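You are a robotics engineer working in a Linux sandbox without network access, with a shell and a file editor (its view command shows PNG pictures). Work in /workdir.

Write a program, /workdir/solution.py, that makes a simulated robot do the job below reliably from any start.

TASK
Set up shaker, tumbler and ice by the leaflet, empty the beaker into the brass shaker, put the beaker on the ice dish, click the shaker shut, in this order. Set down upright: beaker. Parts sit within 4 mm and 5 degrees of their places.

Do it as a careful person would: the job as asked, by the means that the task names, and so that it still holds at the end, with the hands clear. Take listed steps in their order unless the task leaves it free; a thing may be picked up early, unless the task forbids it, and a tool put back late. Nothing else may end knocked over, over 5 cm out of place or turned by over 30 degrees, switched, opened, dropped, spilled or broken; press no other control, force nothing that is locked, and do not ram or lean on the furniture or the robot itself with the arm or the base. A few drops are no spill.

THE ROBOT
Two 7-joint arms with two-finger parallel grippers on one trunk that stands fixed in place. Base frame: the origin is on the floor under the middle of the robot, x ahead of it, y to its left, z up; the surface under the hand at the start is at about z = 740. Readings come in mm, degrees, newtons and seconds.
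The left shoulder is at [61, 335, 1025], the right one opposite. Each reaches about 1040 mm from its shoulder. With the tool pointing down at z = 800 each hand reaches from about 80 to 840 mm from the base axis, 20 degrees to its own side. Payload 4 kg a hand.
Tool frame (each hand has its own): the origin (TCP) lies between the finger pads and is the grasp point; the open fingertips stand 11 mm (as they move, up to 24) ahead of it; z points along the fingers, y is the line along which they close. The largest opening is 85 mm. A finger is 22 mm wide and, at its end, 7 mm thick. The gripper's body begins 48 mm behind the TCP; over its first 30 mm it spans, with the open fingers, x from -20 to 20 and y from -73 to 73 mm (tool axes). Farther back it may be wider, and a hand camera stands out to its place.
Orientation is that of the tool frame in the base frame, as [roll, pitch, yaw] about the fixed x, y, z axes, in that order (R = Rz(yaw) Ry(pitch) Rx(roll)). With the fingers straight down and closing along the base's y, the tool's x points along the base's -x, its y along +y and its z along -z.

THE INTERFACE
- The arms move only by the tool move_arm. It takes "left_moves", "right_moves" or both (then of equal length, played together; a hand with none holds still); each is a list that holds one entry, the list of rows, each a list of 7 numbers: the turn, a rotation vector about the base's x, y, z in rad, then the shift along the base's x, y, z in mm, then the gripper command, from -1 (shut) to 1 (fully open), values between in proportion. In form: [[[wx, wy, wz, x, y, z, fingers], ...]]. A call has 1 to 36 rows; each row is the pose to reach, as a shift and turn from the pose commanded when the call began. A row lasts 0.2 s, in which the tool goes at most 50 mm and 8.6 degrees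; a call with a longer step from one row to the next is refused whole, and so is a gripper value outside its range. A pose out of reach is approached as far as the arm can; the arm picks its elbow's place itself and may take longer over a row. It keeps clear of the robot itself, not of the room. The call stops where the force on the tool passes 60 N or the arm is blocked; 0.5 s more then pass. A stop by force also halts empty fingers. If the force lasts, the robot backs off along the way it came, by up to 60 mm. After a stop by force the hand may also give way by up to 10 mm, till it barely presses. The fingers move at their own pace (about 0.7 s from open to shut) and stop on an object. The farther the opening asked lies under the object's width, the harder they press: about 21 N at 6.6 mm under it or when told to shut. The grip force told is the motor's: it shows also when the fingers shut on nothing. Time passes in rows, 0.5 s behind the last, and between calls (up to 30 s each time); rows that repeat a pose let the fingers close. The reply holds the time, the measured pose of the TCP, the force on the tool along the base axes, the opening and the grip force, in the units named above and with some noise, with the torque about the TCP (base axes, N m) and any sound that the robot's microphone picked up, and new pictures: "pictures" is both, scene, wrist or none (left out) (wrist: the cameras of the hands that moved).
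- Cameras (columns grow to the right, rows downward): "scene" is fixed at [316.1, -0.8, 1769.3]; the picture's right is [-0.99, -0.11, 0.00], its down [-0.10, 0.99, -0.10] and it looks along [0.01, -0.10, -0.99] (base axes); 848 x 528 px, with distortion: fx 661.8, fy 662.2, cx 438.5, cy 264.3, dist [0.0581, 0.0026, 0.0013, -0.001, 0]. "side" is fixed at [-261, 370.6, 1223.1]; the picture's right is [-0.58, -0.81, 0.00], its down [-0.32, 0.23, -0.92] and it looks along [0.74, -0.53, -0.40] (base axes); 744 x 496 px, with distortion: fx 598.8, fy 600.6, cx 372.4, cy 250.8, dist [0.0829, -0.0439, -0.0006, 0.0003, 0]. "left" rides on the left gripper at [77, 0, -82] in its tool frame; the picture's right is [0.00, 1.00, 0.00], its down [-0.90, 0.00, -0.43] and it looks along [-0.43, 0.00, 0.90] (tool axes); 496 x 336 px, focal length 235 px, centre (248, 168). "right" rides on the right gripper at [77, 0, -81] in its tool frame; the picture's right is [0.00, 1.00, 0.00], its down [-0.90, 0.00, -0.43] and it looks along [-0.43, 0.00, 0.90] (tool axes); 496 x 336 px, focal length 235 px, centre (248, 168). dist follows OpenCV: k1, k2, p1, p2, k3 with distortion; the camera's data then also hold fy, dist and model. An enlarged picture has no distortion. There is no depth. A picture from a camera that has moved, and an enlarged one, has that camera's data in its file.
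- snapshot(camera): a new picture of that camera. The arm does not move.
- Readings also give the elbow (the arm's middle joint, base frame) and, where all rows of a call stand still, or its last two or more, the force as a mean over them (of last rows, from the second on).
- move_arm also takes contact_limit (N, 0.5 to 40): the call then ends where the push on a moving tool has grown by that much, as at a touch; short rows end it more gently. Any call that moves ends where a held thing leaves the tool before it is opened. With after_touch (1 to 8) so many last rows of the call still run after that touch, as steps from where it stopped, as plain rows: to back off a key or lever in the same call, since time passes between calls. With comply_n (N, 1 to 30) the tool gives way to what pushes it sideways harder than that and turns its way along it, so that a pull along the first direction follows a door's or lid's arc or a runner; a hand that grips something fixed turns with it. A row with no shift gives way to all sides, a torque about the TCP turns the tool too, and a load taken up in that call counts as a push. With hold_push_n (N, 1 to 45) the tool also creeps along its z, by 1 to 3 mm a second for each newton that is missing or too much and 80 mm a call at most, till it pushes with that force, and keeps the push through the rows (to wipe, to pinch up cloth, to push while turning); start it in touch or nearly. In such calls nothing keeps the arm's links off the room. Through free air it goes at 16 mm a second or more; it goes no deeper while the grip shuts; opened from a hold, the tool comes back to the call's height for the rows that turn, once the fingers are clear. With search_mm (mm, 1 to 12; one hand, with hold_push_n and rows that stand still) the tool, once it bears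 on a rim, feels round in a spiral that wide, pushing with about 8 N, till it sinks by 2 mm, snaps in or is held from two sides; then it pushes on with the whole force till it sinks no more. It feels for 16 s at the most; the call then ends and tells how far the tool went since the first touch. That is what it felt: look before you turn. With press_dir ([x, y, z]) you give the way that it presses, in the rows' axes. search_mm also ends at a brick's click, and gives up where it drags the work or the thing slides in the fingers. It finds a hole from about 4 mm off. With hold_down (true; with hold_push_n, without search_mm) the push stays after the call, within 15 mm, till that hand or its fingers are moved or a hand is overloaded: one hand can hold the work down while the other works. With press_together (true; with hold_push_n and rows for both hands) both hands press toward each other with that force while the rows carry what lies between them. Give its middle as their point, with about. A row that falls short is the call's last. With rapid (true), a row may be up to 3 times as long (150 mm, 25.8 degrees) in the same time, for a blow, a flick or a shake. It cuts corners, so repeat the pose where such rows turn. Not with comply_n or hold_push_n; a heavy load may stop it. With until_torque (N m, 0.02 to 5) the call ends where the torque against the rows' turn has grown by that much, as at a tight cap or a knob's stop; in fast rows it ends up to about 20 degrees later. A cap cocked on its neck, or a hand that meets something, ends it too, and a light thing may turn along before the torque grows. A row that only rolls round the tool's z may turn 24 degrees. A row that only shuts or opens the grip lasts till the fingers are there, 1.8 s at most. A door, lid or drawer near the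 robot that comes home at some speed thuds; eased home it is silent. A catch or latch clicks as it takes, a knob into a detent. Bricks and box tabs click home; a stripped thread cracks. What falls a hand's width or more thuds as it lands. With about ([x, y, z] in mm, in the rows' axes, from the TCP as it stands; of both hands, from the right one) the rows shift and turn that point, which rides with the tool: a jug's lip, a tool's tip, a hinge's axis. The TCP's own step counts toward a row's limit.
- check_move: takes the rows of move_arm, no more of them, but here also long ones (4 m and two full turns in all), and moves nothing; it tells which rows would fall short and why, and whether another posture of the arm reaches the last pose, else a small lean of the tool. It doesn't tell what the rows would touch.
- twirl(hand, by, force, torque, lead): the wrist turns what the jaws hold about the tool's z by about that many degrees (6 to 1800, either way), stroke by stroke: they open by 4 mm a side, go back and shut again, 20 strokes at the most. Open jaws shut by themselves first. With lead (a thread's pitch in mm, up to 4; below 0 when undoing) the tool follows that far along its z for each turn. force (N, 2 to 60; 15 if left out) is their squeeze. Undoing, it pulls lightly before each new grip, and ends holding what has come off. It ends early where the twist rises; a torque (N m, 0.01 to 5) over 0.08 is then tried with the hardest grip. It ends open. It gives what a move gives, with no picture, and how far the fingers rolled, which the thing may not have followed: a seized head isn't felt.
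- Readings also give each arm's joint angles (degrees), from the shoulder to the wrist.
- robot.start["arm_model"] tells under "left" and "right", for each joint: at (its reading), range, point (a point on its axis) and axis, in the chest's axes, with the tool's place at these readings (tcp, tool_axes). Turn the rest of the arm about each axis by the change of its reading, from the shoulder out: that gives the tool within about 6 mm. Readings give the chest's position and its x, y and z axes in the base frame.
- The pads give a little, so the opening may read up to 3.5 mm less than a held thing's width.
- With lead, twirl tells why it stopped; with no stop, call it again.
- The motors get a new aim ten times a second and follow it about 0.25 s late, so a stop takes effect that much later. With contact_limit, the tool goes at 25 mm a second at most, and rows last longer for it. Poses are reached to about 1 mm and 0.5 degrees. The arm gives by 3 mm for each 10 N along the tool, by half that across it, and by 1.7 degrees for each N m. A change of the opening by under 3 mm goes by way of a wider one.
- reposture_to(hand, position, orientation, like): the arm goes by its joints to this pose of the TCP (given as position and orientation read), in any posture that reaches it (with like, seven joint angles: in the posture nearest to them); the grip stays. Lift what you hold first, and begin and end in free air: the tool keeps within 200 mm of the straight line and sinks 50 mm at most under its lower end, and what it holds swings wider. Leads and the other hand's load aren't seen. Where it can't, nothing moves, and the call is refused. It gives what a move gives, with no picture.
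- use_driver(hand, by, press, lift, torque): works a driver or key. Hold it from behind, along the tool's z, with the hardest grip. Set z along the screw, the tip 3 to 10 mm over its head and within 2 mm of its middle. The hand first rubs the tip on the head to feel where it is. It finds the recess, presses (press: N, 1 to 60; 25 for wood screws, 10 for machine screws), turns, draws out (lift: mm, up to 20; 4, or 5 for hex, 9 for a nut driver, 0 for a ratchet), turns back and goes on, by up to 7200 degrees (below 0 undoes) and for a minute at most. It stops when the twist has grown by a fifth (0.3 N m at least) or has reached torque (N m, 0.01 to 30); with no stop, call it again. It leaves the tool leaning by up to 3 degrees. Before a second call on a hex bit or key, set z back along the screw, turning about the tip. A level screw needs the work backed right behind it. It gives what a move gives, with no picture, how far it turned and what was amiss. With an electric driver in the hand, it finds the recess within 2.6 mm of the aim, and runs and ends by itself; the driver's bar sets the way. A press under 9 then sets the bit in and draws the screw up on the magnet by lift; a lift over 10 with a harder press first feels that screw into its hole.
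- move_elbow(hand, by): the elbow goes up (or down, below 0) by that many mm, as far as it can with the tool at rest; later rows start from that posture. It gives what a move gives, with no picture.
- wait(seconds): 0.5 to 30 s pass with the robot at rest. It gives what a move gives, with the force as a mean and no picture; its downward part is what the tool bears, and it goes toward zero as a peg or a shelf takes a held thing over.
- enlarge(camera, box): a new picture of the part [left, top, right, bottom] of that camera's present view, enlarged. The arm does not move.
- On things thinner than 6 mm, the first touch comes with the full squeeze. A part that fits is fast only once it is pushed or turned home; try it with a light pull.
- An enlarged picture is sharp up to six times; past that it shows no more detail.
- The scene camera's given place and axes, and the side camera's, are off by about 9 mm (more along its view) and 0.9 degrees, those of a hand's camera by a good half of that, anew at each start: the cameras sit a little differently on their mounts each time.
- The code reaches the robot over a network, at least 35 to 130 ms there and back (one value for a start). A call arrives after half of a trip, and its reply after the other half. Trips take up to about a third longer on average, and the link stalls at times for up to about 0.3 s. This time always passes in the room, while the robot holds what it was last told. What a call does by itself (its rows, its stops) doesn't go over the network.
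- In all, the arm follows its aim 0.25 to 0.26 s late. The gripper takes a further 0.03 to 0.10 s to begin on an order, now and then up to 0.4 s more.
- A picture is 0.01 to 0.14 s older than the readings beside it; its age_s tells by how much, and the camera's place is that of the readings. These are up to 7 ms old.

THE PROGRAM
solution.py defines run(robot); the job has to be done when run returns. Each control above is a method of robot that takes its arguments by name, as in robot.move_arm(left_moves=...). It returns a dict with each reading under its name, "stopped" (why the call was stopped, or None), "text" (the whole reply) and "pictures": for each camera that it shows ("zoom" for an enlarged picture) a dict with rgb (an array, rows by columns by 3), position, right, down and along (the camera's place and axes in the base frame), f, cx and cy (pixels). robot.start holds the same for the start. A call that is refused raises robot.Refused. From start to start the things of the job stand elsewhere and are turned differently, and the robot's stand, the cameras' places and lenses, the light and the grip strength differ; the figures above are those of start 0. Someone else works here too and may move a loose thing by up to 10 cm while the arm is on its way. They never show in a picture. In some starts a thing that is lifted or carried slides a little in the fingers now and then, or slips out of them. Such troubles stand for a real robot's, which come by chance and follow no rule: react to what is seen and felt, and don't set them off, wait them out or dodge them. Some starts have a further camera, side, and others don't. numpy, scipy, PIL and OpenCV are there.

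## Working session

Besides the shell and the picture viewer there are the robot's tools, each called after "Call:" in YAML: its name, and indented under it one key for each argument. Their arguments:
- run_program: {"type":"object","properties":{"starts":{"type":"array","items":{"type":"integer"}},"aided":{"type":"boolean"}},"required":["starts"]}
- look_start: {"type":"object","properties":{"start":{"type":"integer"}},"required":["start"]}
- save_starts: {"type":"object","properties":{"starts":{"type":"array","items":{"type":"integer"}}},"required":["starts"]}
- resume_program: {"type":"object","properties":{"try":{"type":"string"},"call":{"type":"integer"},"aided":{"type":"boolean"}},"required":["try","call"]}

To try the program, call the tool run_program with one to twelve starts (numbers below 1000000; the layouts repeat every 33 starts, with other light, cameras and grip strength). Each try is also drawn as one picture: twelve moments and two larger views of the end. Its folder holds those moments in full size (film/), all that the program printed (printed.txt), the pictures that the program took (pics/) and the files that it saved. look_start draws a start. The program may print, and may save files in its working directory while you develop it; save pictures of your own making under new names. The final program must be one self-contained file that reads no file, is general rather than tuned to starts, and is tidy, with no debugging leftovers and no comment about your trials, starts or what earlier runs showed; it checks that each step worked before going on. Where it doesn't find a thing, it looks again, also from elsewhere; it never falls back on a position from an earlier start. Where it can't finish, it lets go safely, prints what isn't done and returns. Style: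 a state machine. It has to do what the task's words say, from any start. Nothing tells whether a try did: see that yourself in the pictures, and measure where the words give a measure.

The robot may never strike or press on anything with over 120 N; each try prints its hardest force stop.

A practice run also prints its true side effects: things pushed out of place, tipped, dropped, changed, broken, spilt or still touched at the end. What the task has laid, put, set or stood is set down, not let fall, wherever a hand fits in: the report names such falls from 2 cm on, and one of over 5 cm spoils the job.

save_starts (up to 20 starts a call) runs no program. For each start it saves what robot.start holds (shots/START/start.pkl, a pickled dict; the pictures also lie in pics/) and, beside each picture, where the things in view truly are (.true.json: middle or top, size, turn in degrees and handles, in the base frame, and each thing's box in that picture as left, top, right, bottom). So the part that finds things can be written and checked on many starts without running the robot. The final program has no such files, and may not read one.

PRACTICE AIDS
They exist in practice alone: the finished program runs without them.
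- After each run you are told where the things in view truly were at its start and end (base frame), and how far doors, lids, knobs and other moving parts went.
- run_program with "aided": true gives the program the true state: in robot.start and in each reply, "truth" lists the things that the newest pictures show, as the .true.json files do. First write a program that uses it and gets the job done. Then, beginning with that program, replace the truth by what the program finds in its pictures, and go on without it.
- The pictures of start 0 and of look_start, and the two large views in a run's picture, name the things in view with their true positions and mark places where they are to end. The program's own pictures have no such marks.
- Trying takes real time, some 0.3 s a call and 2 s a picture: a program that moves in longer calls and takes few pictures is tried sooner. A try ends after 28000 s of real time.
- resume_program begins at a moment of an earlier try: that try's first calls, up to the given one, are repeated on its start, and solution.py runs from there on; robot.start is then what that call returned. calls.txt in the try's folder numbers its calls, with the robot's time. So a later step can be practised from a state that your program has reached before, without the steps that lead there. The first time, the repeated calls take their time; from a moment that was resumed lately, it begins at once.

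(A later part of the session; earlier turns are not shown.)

```bash
cd /workdir && cat src/30_shapes.py src/40_find.py
```

```text
# ---------------------------------------------------------------- shapes
# A shape's origin is the middle of its foot. Its outline, as seen from an eye in its own frame,
# is a set of points with their tangents; its distance is below zero inside it.

def circle(radius, z, count=None, x=0.0):
    count = count or int(max(16, radius * 1.5))
    a = (np.arange(count) + 0.5) * 2 * np.pi / count
    return (np.column_stack([x + radius * np.cos(a), radius * np.sin(a), np.full(count, z)]),
            np.column_stack([-np.sin(a), np.cos(a), np.zeros(count)]))


def stroke(start, end, spacing=4.0):
    start, end = np.array(start, float), np.array(end, float)
    count = int(np.linalg.norm(end - start) / spacing) + 2
    return np.linspace(start, end, count), np.tile(unit(end - start), (count, 1))


def joined(lines):
    return np.vstack([line[0] for line in lines]), np.vstack([line[1] for line in lines])


def only(line, keep):
    return line[0][keep], line[1][keep]


def oblong(half_x, half_y, corner, z):
    """A level rounded oblong, run anticlockwise."""
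    x, y = half_x - corner, half_y - corner
    points, tangents = circle(corner, z, 12)
    corners = (points + np.sign(points) * [x, y, 0], tangents)
    return joined([corners, stroke([half_x, -y, z], [half_x, y, z]), stroke([x, half_y, z], [-x, half_y, z]),
                   stroke([-half_x, y, z], [-half_x, -y, z]), stroke([-x, -half_y, z], [x, -half_y, z])])


def facing(line, eye):
    """How far the eye stands on the outer side of each point of a level, anticlockwise line."""
    return ((eye - line[0]) * np.cross(line[1], UP)).sum(1)


class Block:
    """A shape that fills a box."""

    contrast = 0.04
    clear = False

    def __init__(self, length, width, height):
        self.half = np.array([length, width, height]) / 2
        self.height, self.middle = height, UP * height / 2
        self.radius = float(np.hypot(length, width) / 2)

    def distance(self, points):
        out = np.abs(points - self.middle) - self.half
        return np.linalg.norm(np.maximum(out, 0), axis=-1) + np.minimum(out.max(-1), 0)

    def top(self, points):
        """The height of its upper face at the points' x and y."""
        return np.where((np.abs(points[..., :2]) < self.half[:2]).all(-1), self.height, -1e3)

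    def skin(self):
        """Points on its surface, the lowest first."""
        return self.middle + self.half * [(x, y, z) for z in (-1, 0, 1) for x in (-1, 0, 1) for y in (-1, 0, 1)]


class Stand(Block):
    """The slate stand; its wells are given by their place along it and their radius."""

    WELLS = {"shaker": (48.0, 36.0), "tumbler": (-54.0, 31.8)}
    FLOOR = 7.8

    def outline(self, eye):
        rim = oblong(100, 50, 13, 18.5)
        lines = [only(rim, facing(rim, eye) < 0)]
        for x, radius in self.WELLS.values():
            lip, floor = circle(radius + 0.7, 18.3, x=x), circle(radius, self.FLOOR - 0.3, x=x)
            lines += [only(lip, facing(lip, eye) > 0.08 * eye[2]), only(floor, facing(floor, eye) < -0.05 * eye[2])]
        return joined(lines)


class Dish(Block):
    FLOOR = 4.0

    def outline(self, eye):
        return oblong(94.5, 38.5, 14, 8)

    def top(self, points):
        return np.where((np.abs(points[..., :2]) < self.half[:2] - 4).all(-1), self.FLOOR, super().top(points))


class Cube(Block):
    contrast = 0.02
    clear = True

    def outline(self, eye):
        seen, lines = eye - self.middle, []
        for along, a, b in ((0, 1, 2), (1, 2, 0), (2, 0, 1)):
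            for sa, sb in ((1, 1), (1, -1), (-1, 1), (-1, -1)):
                if sa * seen[a] > 18.5 or sb * seen[b] > 18.5:
                    mid = self.middle + 17.7 * (sa * np.eye(3)[a] + sb * np.eye(3)[b])
                    lines.append(stroke(mid - 14 * np.eye(3)[along], mid + 14 * np.eye(3)[along], 3))
        return joined(lines) if lines else (np.zeros((0, 3)), np.zeros((0, 3)))


class Leaflet:
    """The card on its easel; its origin is the middle of its lower edge, and it leans back along x."""

    contrast, clear, radius, height = 0.04, False, 290.0, 265.0
    SLOPE = np.array([153.0, 0.0, 265.0])
    middle = SLOPE / 4

    def outline(self, eye):
        side = np.array([0, 210.0, 0])
        return joined([stroke(-side, side, 6)] + [stroke(s * side, s * side + self.SLOPE / 2, 6) for s in (1, -1)])

    def distance(self, points):
        x, y, z = np.moveaxis(points, -1, 0)
        out = np.stack([points @ unit([-self.SLOPE[2], 0, self.SLOPE[0]]), np.abs(y) - 210, z - 265, x - 200], -1)
        return np.linalg.norm(np.maximum(out, 0), axis=-1) + np.minimum(out.max(-1), 0)


class Round:
    """A body of revolution, by its profile of (radius, height) and the rings that show as edges.

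    With a bead, its one ring is the middle of a round rim of that radius.
    """

    def __init__(self, profile, rings, bead=0.0, clear=False):
        self.profile, self.rings, self.bead, self.clear = np.array(profile, float), rings, bead, clear
        self.contrast = 0.03 if clear else 0.04
        self.radius, self.height = self.profile.max(0)
        self.middle = UP * self.height / 2
        steps = np.diff(self.profile, axis=0)
        self.normals = np.vstack([[0, -1], unit(np.column_stack([steps[:, 1], -steps[:, 0]])), [0, 1]])

    def radius_at(self, z):
        return np.interp(z, self.profile[:, 1], self.profile[:, 0])

    def skin(self):
        """Points on its surface, the lowest first."""
        heights = np.union1d(self.profile[:, 1], np.arange(0, self.height, 12))
        return np.vstack([circle(self.radius_at(z), z, 16)[0] for z in heights])

    def near_side(self, eye):
        """Points on that part of its outer wall which the eye sees."""
        points = []
        for a, b, normal in zip(self.profile, self.profile[1:], self.normals[1:]):
            for radius, z in np.linspace(a, b, int(np.linalg.norm(b - a) / 6) + 2)[1:-1]:
                ring = circle(radius, z, 16)
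                square = facing(ring, eye) * normal[0] + (eye[2] - z) * normal[1]
                points.append(ring[0][square > 0.15 * np.linalg.norm(eye)])
        return np.vstack(points)

    def outline(self, eye):
        lines = [] if self.bead else [circle(*ring) for ring in self.rings]
        for k, corner in enumerate(self.profile[:-1]):
            if tuple(corner) not in self.rings:
                ring = circle(*corner)
                out, up = facing(ring, eye), eye[2] - corner[1]
                below, above = (out * n[0] + up * n[1] for n in self.normals[k:k + 2])
                lines.append(only(ring, below * above < 0))
        for a, b, normal in zip(self.profile, self.profile[1:], self.normals[1:]):
            if normal[0] > 0.3 and b[1] - a[1] > 4:
                cosine = (a[0] - normal[1] / normal[0] * (eye[2] - a[1])) / max(np.hypot(*eye[:2]), 1e-6)
                for side in (1, -1) if abs(cosine) < 0.95 else ():
                    out = level(azimuth_of(eye) + side * np.degrees(np.arccos(cosine)))
                    line = stroke(a[0] * out + a[1] * UP, b[0] * out + b[1] * UP)
                    lines.append(only(line, slice(1, -1)))
        points, tangents = joined(lines)
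        ray = points[:, None] + np.geomspace(1.5, 110, 16)[:, None] * unit(eye - points)[:, None]
        z = ray[..., 2]
        inside = (np.hypot(ray[..., 0], ray[..., 1]) < self.radius_at(z) - 0.5) & (z > 0.2) & (z < self.height - 0.2)
        lines = [only((points, tangents), ~inside.any(1))]
        if self.bead:
            points, tangents = circle(*self.rings[0])
            across = self.bead * unit(np.cross(points - eye, tangents))
            under = (eye[2] < self.height) & (facing((points, tangents), eye) < 0)
            lines += [only((points + side * across, tangents), ~under) for side in (1, -1)]
        return joined(lines)

    def distance(self, points):
        r, z = np.hypot(points[..., 0], points[..., 1]), points[..., 2]
        corners = np.vstack([[0, 0], self.profile, [0, self.height]])
        here, least = np.stack([r, z], -1), np.inf
        for a, b in zip(corners, corners[1:]):
            part = np.clip((here - a) @ (b - a) / ((b - a) @ (b - a)), 0, 1)
            least = np.minimum(least, np.linalg.norm(here - a - part[..., None] * (b - a), axis=-1))
        return np.where((r < self.radius_at(z)) & (z > 0) & (z < self.height), -least, least)


SHAPES = {
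    "unseen": Block(1100, 800, 140),
    "board": Block(660, 210, 10),
    "stand": Stand(200, 100, 20),
    "dish": Dish(190, 78, 9),
    "cube": Cube(37, 37, 37),
    "leaflet": Leaflet(),
    "shaker": Round([(33.4, 0), (35.0, 3), (41.5, 117.3)], [(40.5, 116.4)], bead=0.55),
    "tumbler": Round([(29.5, 0), (32.8, 71.5)], [(31.8, 70.4)], bead=1.1, clear=True),
    "beaker": Round([(26.3, 0), (28.8, 111.3)], [(27.8, 110)], bead=1.05, clear=True),
    "strainer": Round([(36, 0), (37.5, 7), (41.1, 7.5), (41.1, 8.4), (5, 8.8), (5, 14), (8, 14.5), (7.6, 26.4), (6.5, 27)],
                      [(41.1, 8.4), (35.4, 8.7), (7.6, 26.4)]),
    "lid": Round([(43.4, 0), (43.4, 10.4), (39.8, 20), (32, 31), (19.8, 41), (19.8, 58)], [(19.15, 57.8)], bead=0.6),
    "cap": Round([(22.3, 0), (22.3, 19.9), (19.9, 23.6), (1, 23.7)], [(22.3, 19.9), (19.9, 23.6)]),
}
# From close by, the tumbler shows best by the dark bands just within its rim and its foot.
CLOSE_SHAPES = {**SHAPES, "tumbler": Round([(28, 0), (29.5, 1.5), (32.8, 71.5)], [(31, 70.8)], bead=0.9, clear=True)}


class Thing:
    """Something on the table, where it was last seen."""

    def __init__(self, kind, pose, score=1.0):
        self.kind, self.shape, self.pose, self.score = kind, SHAPES[kind], pose, score
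        self.size = float(np.hypot(self.shape.radius, self.shape.height / 2))

    @property
    def centre(self):
        return self.pose(self.shape.middle)

    def distance(self, points):
        return self.shape.distance(self.pose.local(points))

    def top(self, points):
        """The height of its upper face over or under the points."""
        local = self.pose.local(points)
        return self.pose(np.column_stack([local[:, :2], self.shape.top(local)]))[:, 2]

    def hides(self, points, eye):
        """Which of the points it keeps the eye from seeing."""
        rays = unit(eye - points)
        nearest = ((self.centre - points) * rays).sum(1)
        hidden = np.linalg.norm(points + np.maximum(nearest, 0)[:, None] * rays - self.centre, axis=1) < self.size
        if hidden.any():
            along = np.maximum(nearest[hidden, None] + np.linspace(-self.size, self.size, 11), 3)
            probes = points[hidden, None] + along[..., None] * rays[hidden, None]
            hidden[hidden] = (self.distance(probes) < -0.5).any(1)
        return hidden


# ---------------------------------------------------------------- the hand's shape, in the tool frame

CAMERA_PLACE = np.array([77.0, 0.0, -82.0])


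def fingertip(opening):
    """How far the fingertips stand ahead of the TCP."""
    return float(np.sqrt(57 ** 2 - (opening / 2 - 6.2) ** 2) - 33)


def finger_parts(opening):
    """Pad, backing, joint and links of a finger on the +y side: a half width in x and corners (y, z)."""
    y, z = opening / 2, fingertip(opening)
    knuckle = np.array([np.interp(opening, [0, 37, 85], [58, 68, 73]), np.interp(opening, [0, 37, 85], [-68, -76, -90])])
    return [(11, [(y, z), (y + 7, z), (y + 7, z - 40), (y, z - 40)]),
            (11, [(y + 7, z - 6), (y + 13.5, z - 7), (y + 13.5, z - 39), (y + 7, z - 39)]),
            (13.5, [(y + 13.5, z - 39), (y + 30, z - 46), (y + 31, z - 55), (y + 13.5, z - 56)]),
            (13.5, [(y + 31, z - 50), tuple(knuckle), tuple(knuckle - [13, 4]), (y + 18, z - 56)]),
            (19.5, [(y + 1, z - 43), (y + 13, z - 41), (19, -85), (7, -85)]),
            (20, [(0, -55), (24, -55), (38, -85), (0, -85)])]


def finger_mask(view, tool, opening, margin):
    """The pixels of a hand's view that its own fingers cover."""
    mask = np.zeros(view.rgb.shape[:2], np.uint8)
    for half, corners in finger_parts(opening):
        for side in (1, -1):
            points = np.array([[x, side * (y + dy), z + dz] for y, z in corners for x in (-half - margin, half + margin)
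                               for dy in (-margin, margin) for dz in (-margin, margin)])
            pixels, depth = view.project(tool(points))
            pixels = np.clip(pixels[depth > 5], -2e4, 2e4).astype(np.int32)
            cv2.fillConvexPoly(mask, cv2.convexHull(pixels), 1)
    return mask > 0


def hand_body(opening):
    """Balls that fill the hand and the wrist, as centres and radii."""
    balls = []
    for half, corners in finger_parts(opening):
        for a, b in zip(corners, corners[1:] + corners[:1]):
            for y, z in np.linspace(a, b, int(np.hypot(a[0] - b[0], a[1] - b[1]) / 9) + 1, endpoint=False):
                balls += [(x, side * y, z, 0) for x in (-half, 0, half) for side in (1, -1)]
    balls += [(0, 0, -112, 40), (0, 0, -145, 45), (0, 0, -185, 47), (0, 0, -230, 47), (0, 0, -275, 50), (0, 0, -315, 55)]
    balls += [(82 + x, y, -93 + x / 2, 18) for x in (-12, 12) for y in (-12, 12)] + [(55, 0, -125, 18)]
    balls += [(60, y, -185, 28) for y in (-25, 0, 25)] + [(-45, 0, -150, 28)]
    balls = np.array(balls, float)
    return balls[:, :3], balls[:, 3]


# ---------------------------------------------------------------- finding things

GROUND = ("board", "stand", "dish")
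LEVEL = [20, 20, 0.01, 0.01, 0.01, 15]


def blended(views, grid, z, feature):
    """A colour feature on the plane at height z, averaged over the views that show each place."""
    total, count = np.zeros(grid.size[::-1], np.float32), np.zeros(grid.size[::-1], np.float32)
    for view in views:
        image, valid = view.plan(grid, z)
        total += feature(image) * valid
        count += valid
    return np.where(count > 0, total / np.maximum(count, 1), total.sum() / max(count.sum(), 1)).astype(np.float32)


def match_pattern(field, grid, z, pattern, size, yaws, count):
    """The places and yaws where the field is most like pattern(x, y), which is 1, -1 or, to ignore, 0."""
    half = int(size / grid.step)
    offsets = np.dstack(np.meshgrid(*[np.arange(-half, half + 1) * grid.step] * 2))
    scores = []
    for yaw in yaws:
        kernel = pattern(offsets @ level(yaw)[:2], offsets @ level(yaw + 90)[:2]).astype(np.float32)
        kernel = np.where(kernel > 0, 1 / (kernel > 0).sum(), kernel / (kernel < 0).sum()).astype(np.float32)
        scores.append(cv2.filter2D(field, -1, kernel))
    best = np.argmax(scores, 0)
    return [(score, Pose(grid.place(row, column, z), turn(UP, yaws[best[row, column]])))
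            for score, row, column in peaks(np.max(scores, 0), count, int(30 / grid.step))]


def patch(x, y, half_x, half_y, border):
    return 2.0 * ((abs(x) < half_x) & (abs(y) < half_y)) - ((abs(x) < half_x + border) & (abs(y) < half_y + border))


def dish_pattern(x, y):
    return patch(x, y, 95, 39, 14)


def stand_pattern(x, y):
    wells = sum(np.hypot(x - at, y) < radius for at, radius in Stand.WELLS.values())
    return np.where(wells, -1, patch(x, y, 100, 50, 8))


def leaflet_pattern(x, y):
    return patch(x - 20, y, 20, 212, 30) * (x < 40)


def greyness(rgb):
    return -np.clip(warmth(rgb), 0.05, 0.35)


def paleness(rgb):
    return greyness(rgb) + np.clip(np.asarray(rgb, np.float32)[..., 2] / 700, 0, 0.2)


def guess_stand(views):
    """How well the views show something like the stand, and its rough pose."""
    grid = Grid([100, -600], [950, 600], 4.0)
    field = blended(views, grid, TABLE + 30, lambda rgb: greyness(rgb) - rgb[..., 0] / np.float32(900))
    return match_pattern(field, grid, TABLE + 10, stand_pattern, 125, np.arange(0, 360, 10), 1)[0]


class Space:
    """How well some views agree, at each place and height, on a level edge of each direction, and on brass."""

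    DIRECTIONS = BRASS = 8
    FULL = 300

    def __init__(self, views, low, high, step, contrast):
        self.grid, self.pad = Grid(low, high, step), int(105 / step)
        self.heights = np.arange(low[2], high[2] + 2 * step, 2 * step)
        columns, rows = self.grid.size
        self.space = np.zeros((len(self.heights), self.BRASS + 1, rows + 2 * self.pad, columns + 2 * self.pad), np.int16)
        total = self.space[:, :, self.pad:-self.pad, self.pad:-self.pad]
        count = np.zeros((len(self.heights), 1, rows, columns), np.int16)
        wide, middle = Grid(np.array(low[:2]) - 40, np.array(high[:2]) + 40, step / 2), self.heights.mean()
        for view in views:
            maps, eye = self.maps(*view.plan(wide, middle), contrast), view.camera.p
            for k, z in enumerate(self.heights):
                scale = (eye[2] - middle) / (eye[2] - z)
                shift = (eye[:2] + scale * (self.grid.low - eye[:2]) - wide.low) / wide.step
                M = np.column_stack([2 * scale * np.eye(2), shift])
                for layer, source in zip([*total[k], count[k, 0]], maps):
                    layer += cv2.warpAffine(source, M, self.grid.size, flags=cv2.INTER_LINEAR | cv2.WARP_INVERSE_MAP)
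        for layer, seen in zip(total, count):
            layer[:] = layer / (seen / np.float32(self.FULL) + 0.6)

    def maps(self, image, valid, contrast):
        slopes, maps = colour_slopes(image, 0.8), []
        valid = cv2.erode(valid.astype(np.uint8), np.ones((7, 7))).astype(np.float32)
        for a in np.arange(self.DIRECTIONS) * np.pi / self.DIRECTIONS:
            strength = np.maximum(edge_strength(slopes, np.float32(np.cos(a)), np.float32(np.sin(a))), 0)
            strength = cv2.dilate(strength / (strength + contrast), np.ones((3, 3)))
            maps.append(cv2.blur(strength, (3, 3)) - 0.7 * cv2.blur(strength, (21, 21)))
        return [(a * valid * self.FULL).astype(np.int16) for a in maps + [cv2.blur(brassiness(image), (5, 5)), 1]]

    def match(self, poses, count, line=None, inside=(), outside=()):
        """The best places for an edge line, or for brass with none around it, tried in each of the poses."""
        columns, rows = self.grid.size
        scores = np.zeros((len(poses), rows, columns), np.int16)
        for score, pose in zip(scores, poses):
            if line:
                points, tangents = pose(line[0]), line[1] @ pose.R.T
                across = np.arctan2(-tangents[:, 0], tangents[:, 1]) / np.pi * self.DIRECTIONS
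                channels = np.round(across).astype(int) % self.DIRECTIONS
            else:
                points = pose(np.vstack([inside, outside]))
                channels = np.full(len(points), self.BRASS)
            layers = np.abs(points[:, 2:] - self.heights).argmin(1)
            cells = self.pad + np.round(points[:, :2] / self.grid.step).astype(int)
            for k, (layer, channel, (x, y)) in enumerate(zip(layers, channels, cells)):
                add = np.add if line or k < len(inside) else np.subtract
                add(score, self.space[layer, channel, y:y + rows, x:x + columns], out=score)
        best = scores.argmax(0)
        return [poses[best[row, column]].shifted(self.grid.place(row, column, 0))
                for _, row, column in peaks(scores.max(0), count, int(14 / self.grid.step))]


def ground(points, others):
    """The height of the table, board, stand or dish under each point."""
    points = np.atleast_2d(points)
    return np.max([np.full(len(points), TABLE)] + [other.top(points) for other in others if other.kind in GROUND], 0)


def grounded(thing, others):
    """The thing's pose, raised or lowered till it rests on what is under it."""
    skin = thing.shape.skin()
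    points = thing.pose(skin - 3 * unit(skin * [1, 1, 0]))
    return thing.pose.shifted(UP * (ground(points, others) - points[:, 2]).max())


def stays_level(shape, pose, others, margin):
    """Whether a thing of this shape, set down level at this pose, has its middle that far within what bears it."""
    foot = shape.skin() * [1, 1, 0]
    return (ground(pose(circle(margin, 0)[0]), others) > ground(pose(foot), others).max() - 1).all()


def tilted(tilt, azimuth):
    return turn(level(azimuth + 90), tilt)


def looks_right(thing, views):
    """From 0 to 1, how well the colours at the thing's pose suit its kind."""
    if thing.kind in ("cube", "stand", "beaker"):
        return 1.0
    if thing.kind in ("dish", "leaflet"):
        probes = oblong(84, 29, 8, 5)[0] if thing.kind == "dish" else stroke([5, -200, 10], [5, 200, 10])[0]
        grey, count = np.zeros((2, len(probes)))
        for view in views:
            shown, colours = view.colours(thing.pose(probes))
            grey[shown] += warmth(colours) < 0.25
            count += shown
        return float(np.interp(np.mean((grey + 0.05) / (count + 0.1)), [0.3, 0.9], [0, 1]))
    sides = [thing.pose(thing.shape.near_side(thing.pose.local(view.camera.p))) for view in views]
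    colours = np.vstack([view.colours(side)[1] for view, side in zip(views, sides)])
    if len(colours) < 8:
        return 0.7
    brass = float(np.interp(brassiness(colours).mean(), [0.15, 0.45], [0, 1]))
    if thing.kind in ("strainer", "tumbler"):
        return (1 - 0.7 * brass) * float(np.interp(np.median(redness(colours)), [0.1, 0.2], [1, 0]))
    return brass


def holds_drink(view, beaker):
    colours = view.colours(beaker.pose(np.vstack([circle(radius, 10, 12)[0] for radius in (6, 12, 18)])))[1]
    return len(colours) > 0 and np.median(redness(colours)) > 0.1


def clashes(thing, others):
    """Whether the thing would take up the room of another one."""
    for other in others:
        if other.kind == "board" or other.kind in GROUND and thing.kind not in ("dish", "leaflet"):
            continue
        a, b = sorted((thing, other), key=lambda one: one.shape.radius)
        if b.distance(a.centre) < (-5 if b.kind == "leaflet" else 0.75 * min(a.shape.radius, a.shape.height / 2)):
            return True
    return False


def opaque(things):
    return [thing for thing in things if not thing.shape.clear and thing.kind not in GROUND]


def fit_resting(kind, guess, views, reach, others):
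    """Fits a thing that rests on something; where it stands about level, it is taken to stand level."""
    shape, hiding = SHAPES[kind], opaque(others)
    freedom = {"leaflet": LEVEL, "dish": [20, 20, 6, 5, 5, 10], "cube": [10, 10, 3, 12, 12, 15]}.get(kind)
    pose, score = fit_pose(shape, guess, views, reach, hiding, freedom)
    if reach > 10:
        pose, score = fit_pose(shape, pose, views, 6, hiding, freedom)
    thing = Thing(kind, pose, score)
    if kind != "leaflet":
        if pose.tilt < 6:
            flat = pose.turned(swing(pose.axis, UP), thing.centre)
            flat, flat_score = fit_pose(shape, flat.at_height(ground(flat.p, others)[0]), views, 3, hiding, LEVEL)
            if flat_score > (0.7 if stays_level(shape, flat, others, 3) else 1.0) * score:
                thing = Thing(kind, flat, max(score, flat_score))
        thing.score *= np.interp(thing.pose.gap(grounded(thing, others))[0], [7, 14], [1, 0.3])
    thing.score *= looks_right(thing, views)
    return thing


class Search:
    """Looks for things in some views of one part of the table."""

    TILTS = {"shaker": (11,), "tumbler": (9, 16), "beaker": (), "strainer": (7, 13), "lid": (9,), "cap": (16,)}

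    def __init__(self, views, middle, half):
        self.views, self.low, self.high = views, middle[:2] - half, middle[:2] + half
        self.spaces = {}

    def space(self, fine):
        if fine not in self.spaces:
            bottom, top, step, contrast = (33, 57, 1.4, 0.02) if fine else (8, 132, 2.4, 0.05)
            self.spaces = {fine: Space(self.views, [*self.low, TABLE + bottom], [*self.high, TABLE + top], step, contrast)}
        return self.spaces[fine]

    def pale(self, z, pattern, size, yaws, count):
        grid = Grid(self.low, self.high, 4.0)
        field = blended(self.views, grid, TABLE + z, paleness)
        return [pose for _, pose in match_pattern(field, grid, TABLE + z, pattern, size, yaws, count)]

    def guesses(self, kind, others):
        """Rough poses, each with how far it may be off."""
        shape = SHAPES[kind]
        if kind == "dish":
            found = self.pale(14, dish_pattern, 125, np.arange(0, 180, 6), 4)
            return [(pose.at_height(TABLE + z), 7) for pose in found for z in (0, 10)]
        if kind == "leaflet":
            return [(pose, 16) for pose in self.pale(0, leaflet_pattern, 255, np.arange(-36, 37, 3), 4)]
        if kind == "cube":
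            top = joined([stroke(*np.array([[17.7, -14, 36.2], [17.7, 14, 36.2]]) @ turn(UP, a), 3.5) for a in range(0, 360, 90)])
            poses = [Pose(UP * (TABLE + z), turn(UP, yaw)) for z in (0, 10, 14, 18) for yaw in np.arange(0, 90, 7.5)]
            return [(grounded(Thing(kind, pose), others), 4) for pose in self.space(True).match(poses, 10, top)]
        poses = [Pose(UP * TABLE), Pose(UP * (TABLE + 10))]
        poses += [Pose(UP * (TABLE + 6), tilted(tilt, a)) for tilt in self.TILTS[kind] for a in range(0, 360, 45)]
        rings = joined([circle(*ring, 28) for ring in shape.rings + ([(44, 8)] if kind == "lid" else [])])
        found = [(pose, 5) for pose in self.space(False).match(poses, 6, rings)]
        return found + ([(pose, 14) for pose in self.fallen_shakers()] if kind == "shaker" else [])

    def fallen_shakers(self):
        shape, found = SHAPES["shaker"], []
        inside = [(0, y, z) for y in (-28, -14, 14, 28) for z in range(8, 118, 17)]
        outside = [(0, y, z) for y in (-52, 52) for z in range(8, 118, 17)]
        outside += [(0, y, z) for y in (-25, 0, 25) for z in (-30, -16, 140)]
        for tilt, height in ((87, 37), (55, 59)):
            turns = [tilted(tilt, a) for a in range(0, 360, 12)]
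            poses = [Pose(UP * (TABLE + height) - R @ shape.middle, R) for R in turns]
            for pose in self.space(False).match(poses, 2, inside=inside, outside=outside):
                found += [pose, pose.turned(turn(UP, 180), pose(shape.middle))]
        return found

    def find(self, kind, others, hints=()):
        """The things of this kind that may be there, the likeliest first; hints are poses worth a try."""
        guesses = self.guesses(kind, others) + [(grounded(Thing(kind, pose), others), 11) for pose in hints]
        guesses = [guess for guess in guesses if not clashes(Thing(kind, guess[0]), others)]
        fitted = [fit_resting(kind, guess, self.views, reach, others) for guess, reach in guesses]
        found = []
        for thing in sorted(fitted, key=lambda thing: -thing.score):
            if not clashes(thing, others + found):
                found.append(thing)
        return found
```

```bash
cd /workdir && cat src/50_plan.py src/60_hand.py
```

```text
# ---------------------------------------------------------------- planning

class Hold:
    """How a kind of thing is held: the opening on approach, the width held, and the grips.

    A grip is the hand's lean from above towards the side, the TCP's height over the thing's foot,
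    how far the TCP stays short of the thing's axis, and what that grip costs.
    """

    def __init__(self, opening, width, yaws, grips):
        self.opening, self.width, self.yaws = opening, width, np.arange(0, 360, yaws)
        self.grips = [(Pose(UP * height, tool_axes(0, lean)) @ Pose(-short * UP), cost)
                      for lean, height, short, cost in grips]


HOLDS = {
    "shaker": Hold(85, 76, 15, [(70, 62, 4, 0), (80, 60, 0, 0.7), (60, 76, 7, 1)]),
    "tumbler": Hold(85, 65, 15, [(0, 47, 0, 0), (20, 50, 0, 1), (-12, 48, 0, 1), (40, 48, 0, 2.5), (68, 48, 0, 4)]),
    "cube": Hold(52, 37, 90, [(0, 47, 0, 0)]),
    "dish": Hold(85, 78, 180, [(0, 16.5, 0, 0), (25, 19, 0, 1), (-15, 18, 0, 1)]),
    "beaker": Hold(85, 56, 15, [(65, 62, 0, 0), (78, 64, 0, 0.7), (52, 68, 0, 1)]),
    "strainer": Hold(36, 16, 15, [(0, 35, 0, 0), (18, 22, 15, 1.5), (-15, 22, 15, 1.5)]),
    "lid": Hold(62, 40, 15, [(0, 62, 0, 0), (18, 50, 14, 1.5), (-15, 50, 14, 1.5)]),
    "cap": Hold(66, 46.5, 15, [(0, 27, 0, 0), (0, 32, 0, 1), (18, 16, 14, 1.5), (-15, 16, 14, 1.5)]),
}
STAND_OFF = 70.0


def about_z(yaw):
    return Pose(R=turn(UP, yaw))


def backed_off(tool, distance=STAND_OFF):
    return tool @ Pose(-distance * UP)


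def between_pads(pose, meant):
    """A thing's pose in the tool frame once the pads have centred it and squared it up as it was meant to be."""
    return Pose(pose.p * [1, 0, 1], turn([0, 1, 0], np.degrees(rotvec(pose.R @ meant.R.T)[1])) @ meant.R)


class Body:
    """The hand at some opening, with the thing it holds, whose pose is in the tool frame."""

    FAR = 70.0

    def __init__(self, opening, held=None):
        self.centres, self.radii = hand_body(opening)
        if held:
            skin = held.pose(held.shape.skin())
            self.centres, self.radii = np.vstack([self.centres, skin]), np.append(self.radii, np.zeros(len(skin)))

    def gaps(self, poses, things):
        """For each pose the gap to the table and to each of the things."""
        points = np.array([pose(self.centres) for pose in poses])
        gaps = [(points[..., 2] - self.radii).min(1) - TABLE]
        for thing in things:
            near = np.linalg.norm(points - thing.centre, axis=-1) - self.radii < thing.size + self.FAR
            distance = np.full(near.shape, np.inf)
            distance[near] = thing.distance(points[near])
            gaps.append((distance - self.radii).min(1))
        return np.minimum(np.transpose(gaps), self.FAR)

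    def crowding(self, poses, things):
        """For each pose a cost that grows as the hand gets nearer to things, and is endless where it touches."""
        gaps = self.gaps(poses, things)
        return np.where(gaps.min(1) < 1, np.inf, (40 / (np.maximum(gaps, 0) + 2) ** 1.5).sum(1))


def strain(arm, poses, postures, margins):
    """A cost for postures near a joint's end, wound up, drawn in, or reaching over to the other side."""
    wrists = np.array([backed_off(pose, WRIST).p for pose in poses])
    wound = (((postures - Kinematics.EASY) / [250, 150, 120, 150, 120, 150, 130]) ** 2).sum(1)
    drawn_in = np.clip((8 - postures[:, 1]) / 10, 0, 1)
    across = np.maximum(0, -arm.sign * wrists[:, 1]) / 120
    at_trunk = (wrists[:, 0] < 200) & (np.abs(wrists[:, 1]) < 260)
    return np.where((margins < 4) | at_trunk, np.inf, (np.maximum(0, 28 - margins) / 10) ** 2 + wound + drawn_in + across)


def effort(arm, poses):
    return strain(arm, poses, *arm.kinematics.easy_postures(poses))


def heading_of(tool):
    return azimuth_of(tool.R[:, 1]) + 90


def crossing(start, end, count, long_way=False):
    """Poses on the line from start to end, turning about the vertical the short or the long way round."""
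    spin = wrap(heading_of(end) - heading_of(start))
    spin -= np.copysign(360, spin) * long_way
    unspun = Pose(end.p, turn(UP, -spin) @ end.R)
    between = [(part, start.towards(unspun, part)) for part in np.linspace(0, 1, count)]
    return [Pose(pose.p, turn(UP, spin * part) @ pose.R) for part, pose in between]


def raised(pose, height):
    return pose.at_height(max(height, pose.p[2]))


def route(body, start, end, things, long_way):
    """The lowest way from start to end that goes up, over and down and keeps well clear of the things."""
    count = int(max(start.gap(end)[0] / 20, 30 if long_way else start.gap(end)[1] / 10)) + 2
    for height in np.arange(end.p[2], max(end.p[2] + 1, 1160), 20):
        ends = raised(start, height), raised(end, height)
        if body.gaps(crossing(*ends, count, long_way), things).min() > 22:
            return crossing(*ends, 9, long_way) + [end]
    return None


# The beaker's tips: up to just before the drink flows, and then one for each row. The flow starts briskly,
# as a trickle would run down the outer wall, and goes on slowly, as a gush would shift the ice.
TIPS_BEFORE = (0, 12, 24)
TIPS_POURING = (26, 30, 36, 42, 48, 53.5, 57.5, 60, *np.linspace(62, 92, 23), 95, 99, 104, 110, 115)
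TIPS = TIPS_BEFORE + (36, 48, 60, 69, 75, 81, 87, 94, 102, 110, 115)
LIP_INSET = 25.0


def pouring_way(shaker, held, yaw, direction, gap, tips=TIPS):
    """Tool poses that tip the held beaker in a direction, its lip over the shaker and its wall a gap off the rim."""
    ahead, beaker = level(direction), held.shape
    mouth = shaker.pose(UP * shaker.shape.height)
    way = []
    for tip in tips:
        t = np.radians(max(tip, 1))
        over = np.clip((gap + LIP_INSET * np.cos(t)) / np.sin(t), gap, beaker.height + 25)
        lip = mouth + (LIP_INSET - shaker.shape.radius) * ahead + over * UP
        upright = Pose(lip - beaker.radius * ahead - beaker.height * UP, turn(UP, yaw))
        way.append(upright.turned(tilted(tip, direction), lip) @ held.pose.inverse())
    return way


def kind_of(name):
    return name.split()[0]


class Scene:
    """The things on the table, by name, where they were last seen."""

    def __init__(self):
        self.things, self.beaker_full = {}, True

    def __getitem__(self, name):
        return self.things[name]

    def others(self, *names):
        return [thing for name, thing in self.things.items() if name not in names]

    def free_place(self, name, near, within, room):
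        """The nearest level place on the board or the table that leaves that much room round the thing."""
        stand, shape = self["stand"].pose, SHAPES[kind_of(name)]
        loose, skin = self.others(name, "board"), shape.skin()
        shifts = [np.array([x, y, 0.0]) for x, y in product(range(-within, within + 1, 6), repeat=2)]
        for shift in sorted((a for a in shifts if np.linalg.norm(a) <= within), key=np.linalg.norm):
            pose = Pose(near.p + shift, turn(UP, near.yaw))
            pose = pose.at_height(ground(pose.p, [self["board"]])[0])
            in_reach = (np.abs(stand.local(pose.p)[:2]) < (420, 160)).all()
            nearby = (other for other in loose if np.linalg.norm(other.centre - pose.p) < other.size + 2 * shape.radius + room)
            if in_reach and all(other.distance(pose(skin)).min() > room for other in nearby):
                if stays_level(shape, pose, self.others(name), 16):
                    return pose
        return None


# ---------------------------------------------------------------- a hand with its camera

class Hand:
    """Moves clear of the scene's things, looks at them, and plans how to take them and set them down."""

    def __init__(self, link, side, scene):
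        self.arm, self.scene = Arm(link, side), scene
        self.mount = Pose()
        self.first_view = self.view(link.robot.start["pictures"][side], 7)
        self.camera = self.arm.pose.inverse() @ self.first_view.told
        self.held, self.parked, self.tangled = None, False, False

    # moving

    @property
    def body(self):
        return Body(HOLDS[self.held.kind].width if self.held else self.arm.opening, self.held)

    @property
    def holds(self):
        return self.held is not None and self.arm.width > HOLDS[self.held.kind].width - 9

    def move(self, *way, **options):
        """Moves; gives whether a touch that was asked for ended the move. Any other stop is trouble."""
        stopped = self.arm.move(*way, **options)
        if self.held and not self.holds:
            raise Trouble(f"the {self.held.kind} slipped out of the fingers")
        if stopped and not ("contact_limit" in options and "force" in stopped):
            self.tangled = True
            raise Trouble(stopped)
        return bool(stopped)

    def way_to(self, goal, slack=np.inf):
        """A clear way that the arm can follow, to end within slack of its easiest posture; or None."""
        kinematics, fits = self.arm.kinematics, []
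        easy = kinematics.easy_postures([goal])[0][0]
        for long_way in (False, True):
            way = route(self.body, self.arm.aim, goal, self.scene.others(), long_way)
            if way:
                (posture,), (margin,) = kinematics.follow(self.arm.joints, [way])
                off = np.abs(posture - easy)
                off[[0, 2]] *= min(1, abs(posture[1]) / 20)
                if margin > 2 and off.max() < slack:
                    fits.append((off.max() + 60 * long_way, way))
        return next((way for _, way in sorted(fits, key=lambda fit: fit[0]) if self.arm.reaches(way)), None)

    def aloft(self, azimuth, heading):
        """A pose with the fingers down, high above the things and at an easy distance from the shoulder."""
        azimuth = self.arm.sign * np.clip(self.arm.sign * azimuth, -45, 70)
        return Pose(self.arm.kinematics.shoulder + 420 * level(azimuth), tool_axes(heading)).at_height(TABLE + 305)

    def untangle(self, goal):
        """Goes by the joints, high above the things, into the posture that suits the goal."""
        arm, kinematics = self.arm, self.arm.kinematics
        here, there = (self.aloft(arm.outward(backed_off(pose, WRIST).p), heading_of(pose)) for pose in (arm.aim, goal))
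        arm.move(raised(arm.aim, TABLE + 230), here)
        if arm.pose.p[2] < TABLE + 270:
            arm.move(raised(arm.aim, TABLE + 305))
        if arm.pose.p[2] < TABLE + 240:
            raise Trouble("the arm cannot rise")
        like = kinematics.follow(kinematics.easy_postures([goal])[0], [[there]])[0]
        place, axes = kinematics.forward(like)[:2]
        if not arm.reposture(Pose(place[0], axes[0]), like[0]):
            for pose in (here, there):
                arm.reposture(pose, kinematics.easy_postures([pose])[0][0])
        self.tangled = False

    def travel(self, goal):
        """Goes to a pose over the things; the beaker is kept upright, and carried gently while it is full."""
        beaker = self.held is not None and self.held.kind == "beaker"
        full = beaker and self.scene.beaker_full
        way = self.way_to(goal) if beaker else None if self.tangled else self.way_to(goal, 75)
        self.parked = False
        if way is None and not full:
            self.untangle(goal)
            way = self.way_to(goal)
        if way is None:
            raise Trouble("there is no clear way")
        self.move(*way, **({"speed": 110, "spin": 25} if full else {}), gently=self.held is not None, rest=1)

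    def park(self):
        if not self.parked:
            self.travel(self.aloft(42 * self.arm.sign, 42 * self.arm.sign))
            self.parked = True

    # looking

    def view(self, picture, margin=2.5):
        view = View(picture, self.mount)
        view.hidden = finger_mask(view, self.arm.pose, self.arm.width, margin)
        return view

    def enlarged(self, left, top, width, height):
        box = [int(left), int(top), int(left + width), int(top + height)]
        return self.arm.link.call("enlarge", camera=self.arm.side, box=box)["pictures"]["zoom"]

    def wide_picture(self):
        """All that the camera sees, put together from four enlarged quarters."""
        height, width = np.array(self.first_view.rgb.shape[:2]) // 2
        tiles = [[self.enlarged(x, y, width, height) for x in (0, width)] for y in (0, height)]
        return dict(tiles[0][0], rgb=np.vstack([np.hstack([tile["rgb"] for tile in row]) for row in tiles]))

    def close_view(self, point, radius):
        """An enlarged view of the ball round a point."""
        lens, full = self.first_view, np.array(self.first_view.rgb.shape[1::-1], float)
        seen = (self.arm.pose @ self.camera @ self.mount).local(point)
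        depth = max(seen[2], 40)
        size = full * np.clip(2 * lens.f * radius / depth / full[1], 0.2, 1)
        corner = np.clip(lens.centre + lens.f * seen[:2] / depth - size / 2, 0, full - size)
        return self.view(self.enlarged(*corner, *size))

    def look_from(self, target, heading, lean, distance):
        """Brings the camera as near to that viewpoint as is comfortable."""
        choices = []
        for more_lean, farther, turned in product((0, -8, 8, 16, -16, 28), (0, -40, 40, 90), (0, -25, 25, -60, 60)):
            R = tool_axes(heading + turned, lean + more_lean)
            eye = target - (distance + farther) * R @ unit([-0.2, 0, 1])
            choices.append((abs(more_lean) / 8 + abs(farther) / 64 + abs(turned) / 24, Pose(eye - R @ self.camera.p, R)))
        costs, poses = zip(*choices)
        tight = self.body.gaps(poses, self.scene.others()).min(1) < 25
        costs = np.array(costs) + np.where(tight, np.inf, 0.5 * effort(self.arm, poses))
        if not np.isfinite(costs.min()):
            raise Trouble("there is no place to look from")
        self.travel(poses[int(costs.argmin())])

    def look_round(self, target, viewpoints, radius=None):
        """Views of a place from (heading, lean, distance), with headings counted from the arm's own way out.

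        A viewpoint that cannot be reached is left out, as long as there is another one.
        """
        views = []
        for k, (heading, lean, distance) in enumerate(viewpoints):
            try:
                self.look_from(target, self.arm.outward(target) + heading * self.arm.sign, lean, distance)
            except Trouble:
                if not views and k == len(viewpoints) - 1:
                    raise
            else:
                views.append(self.close_view(target, radius) if radius else self.view(self.wide_picture(), 7))
        return views

    def calibrate(self, views, rough):
        """Sets the camera's mount right by views of the stand; gives the stand's pose."""
        fits = []
        for pose, yaw in product((guess_stand(views)[1], rough), (0, 180)):
            self.mount.p, self.mount.R = np.zeros(3), np.eye(3)
            fits.append((*fit_mount(SHAPES["stand"], pose @ about_z(yaw), views), self.mount.p, self.mount.R))
        pose, score, self.mount.p, self.mount.R = max(fits, key=lambda fit: fit[1])
        if score < 0.4:
            raise Trouble("the stand is not seen well")
        return pose

    def recognise(self, thing, others):
        """The thing as seen from here, with a low score if it is no longer about where it was."""
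        views = [self.close_view(thing.centre, min(thing.size, 100) + 14)]
        seen = Thing(thing.kind, *fit_pose(thing.shape, thing.pose, views, 5, opaque(others), LEVEL))
        seen.score *= looks_right(seen, views)
        return seen

    def fit_held(self, view, sway):
        """The held thing where the view shows it; it may have slid on the pads, and swayed by some degrees."""
        held, fits = self.held, []
        down = unit(-self.arm.pose.R[2] * [1, 0, 1])
        for sunk, aside in product(range(-6, min(31, int(held.shape.height)), 6), range(-12, 13, 6)):
            guess = held.pose.shifted(sunk * down + aside * np.cross(down, [0, 1, 0]))
            fit = fit_pose(CLOSE_SHAPES[held.kind], guess, [view], 5, freedom=[4, 0.3, 4, 0.01, sway, 0.01])
            fits.append(Thing(held.kind, *fit))
        return max(fits, key=lambda fit: fit.score - 0.0015 * np.linalg.norm(fit.centre - held.centre))

    def look_at_held(self):
        """Measures how the thing sits in the fingers; gives the view, whose camera is in the tool frame.

        Reflections hide a small sway of the tumbler or a cube, so only a plain one is believed there.
        """
        held, tool = self.held, self.arm.pose
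        view = self.close_view(tool(held.centre), held.size + 8)
        view.told = tool.inverse() @ view.told
        seen = self.fit_held(view, 5)
        if held.kind in ("tumbler", "cube"):
            steady = self.fit_held(view, 0.01)
            seen = seen if seen.pose.gap(held.pose)[1] > 4.5 and seen.score > steady.score + 0.04 else steady
        self.held = seen if seen.score > 0.33 else Thing(held.kind, held.pose, 0.0)
        return view

    def look_past_held(self, base, spot):
        """The base that the held thing is over, as this hand sees it round the spot."""
        views = [self.close_view(spot, min(base.shape.radius, 90) + 12)]
        hiding = opaque([Thing(self.held.kind, self.arm.pose @ self.held.pose)])
        seen = Thing(base.kind, *fit_pose(base.shape, base.pose, views, 4, hiding, LEVEL[:5] + [0.01]))
        return seen if seen.score > 0.33 and seen.pose.gap(base.pose)[0] < 4 else Thing(base.kind, base.pose, seen.score)

    # planning

    def rate(self, poses, hold, things, lift):
        """The cost of opening or closing the hand at each pose, and of coming and going there."""
        wide, shut = Body(hold.opening), Body(hold.width)
        costs = wide.crowding(poses, things) + shut.crowding(poses, things)
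        for distance in (0.4 * STAND_OFF, STAND_OFF):
            costs += wide.crowding([backed_off(pose, distance) for pose in poses], things) / 2
        for stage in (poses, [backed_off(pose) for pose in poses], [pose.shifted(lift * UP) for pose in poses]):
            free = np.flatnonzero(np.isfinite(costs))
            if len(free):
                costs[free] += effort(self.arm, [stage[k] for k in free]) / 3
        return costs

    def ways_to_take(self, name, target):
        """Grips for the thing, in its own frame, with what each costs, setting it down at the target included."""
        thing, ways = self.scene[name], []
        hold = HOLDS[thing.kind]
        for grip, cost in hold.grips:
            grips = [about_z(yaw) @ grip for yaw in hold.yaws]
            picks = [thing.pose @ grip for grip in grips]
            places = [target.tool(grip.inverse(), hold.width) for grip in grips]
            taking = self.rate(picks, hold, self.scene.others(name), 100)
            setting = self.rate(places, hold, self.scene.others(name, *target.entered), target.lift)
            for pick, grip, first in zip(picks, grips, taking):
                turns = np.array([pick.gap(place)[1] for place in places]) / 120
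                ways.append((cost + first + (setting + turns).min(), grip))
        return [way for way in ways if np.isfinite(way[0])]

    def yaw_to_set_down(self, target):
        """How the held thing is best turned about its axis when it is set down at the target."""
        hold = HOLDS[self.held.kind]
        places = [target.tool(self.held.pose @ about_z(yaw), hold.width) for yaw in hold.yaws]
        costs = self.rate(places, hold, self.scene.others(*target.entered), target.lift)
        costs += np.array([self.arm.aim.gap(place)[1] for place in places]) / 120
        if not np.isfinite(costs.min()):
            raise Trouble(f"there is no room to set the {self.held.kind} down")
        return hold.yaws[int(costs.argmin())]

    def ways_to_pour(self, held, start, joints):
        """Ways to pour a beaker held like that into the shaker, as the arguments of pouring_way, the easiest first."""
        shaker, bare, choices = self.scene["shaker"], Body(HOLDS["beaker"].width), []
        own = heading_of(held.pose.inverse())
        for aside in (0, -30, 30, -55, 55, -75, 75, -90, 90):
            clear = (gap for gap in range(14, 48, 4)
                     if bare.gaps(pouring_way(shaker, held, -own, aside, gap), [shaker]).min() > 8)
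            choices += [(heading - own, heading + aside, gap) for gap in islice(clear, 1) for heading in range(0, 360, 15)]
        ways = [pouring_way(shaker, held, *choice) for choice in choices]
        costs = np.array([gap / 8 + start.gap(way[0])[1] / 90 for (_, _, gap), way in zip(choices, ways)])
        start = raised(start, ways[0][0].p[2])
        postures, margins = self.arm.kinematics.follow(joints, [crossing(start, way[0], 4) + way for way in ways])
        costs += strain(self.arm, [way[-1] for way in ways], postures, margins)
        laden, others = Body(HOLDS["beaker"].width, held), self.scene.others("shaker", "beaker")
        for k in np.flatnonzero(np.isfinite(costs)):
            gap = laden.gaps(ways[k], others).min()
            costs[k] += 20 / gap if gap > 7 else np.inf
        return [choices[k] for k in np.argsort(costs) if np.isfinite(costs[k])]

    def could_pour(self, grip):
        pick = self.scene["beaker"].pose @ grip
        joints = self.arm.kinematics.easy_postures([pick])[0][0]
        return len(self.ways_to_pour(Thing("beaker", grip.inverse()), pick, joints)) > 2


class Target:
    """Where a thing is to be set down, and how far above that its foot may meet a rim.

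    A cube is let go where the fingertips get no deeper into the vessel, at the height deepest.
    """

    def __init__(self, pose, rim=5.0, deepest=-np.inf, entered=()):
        self.pose, self.rim, self.deepest, self.entered = pose, rim, deepest, entered
        self.lift = rim + 40

    def tool(self, held, width):
        """The tool's pose at letting go of a thing that has the pose held in the tool frame."""
        return raised(self.pose @ held.inverse(), self.deepest + fingertip(width))
```

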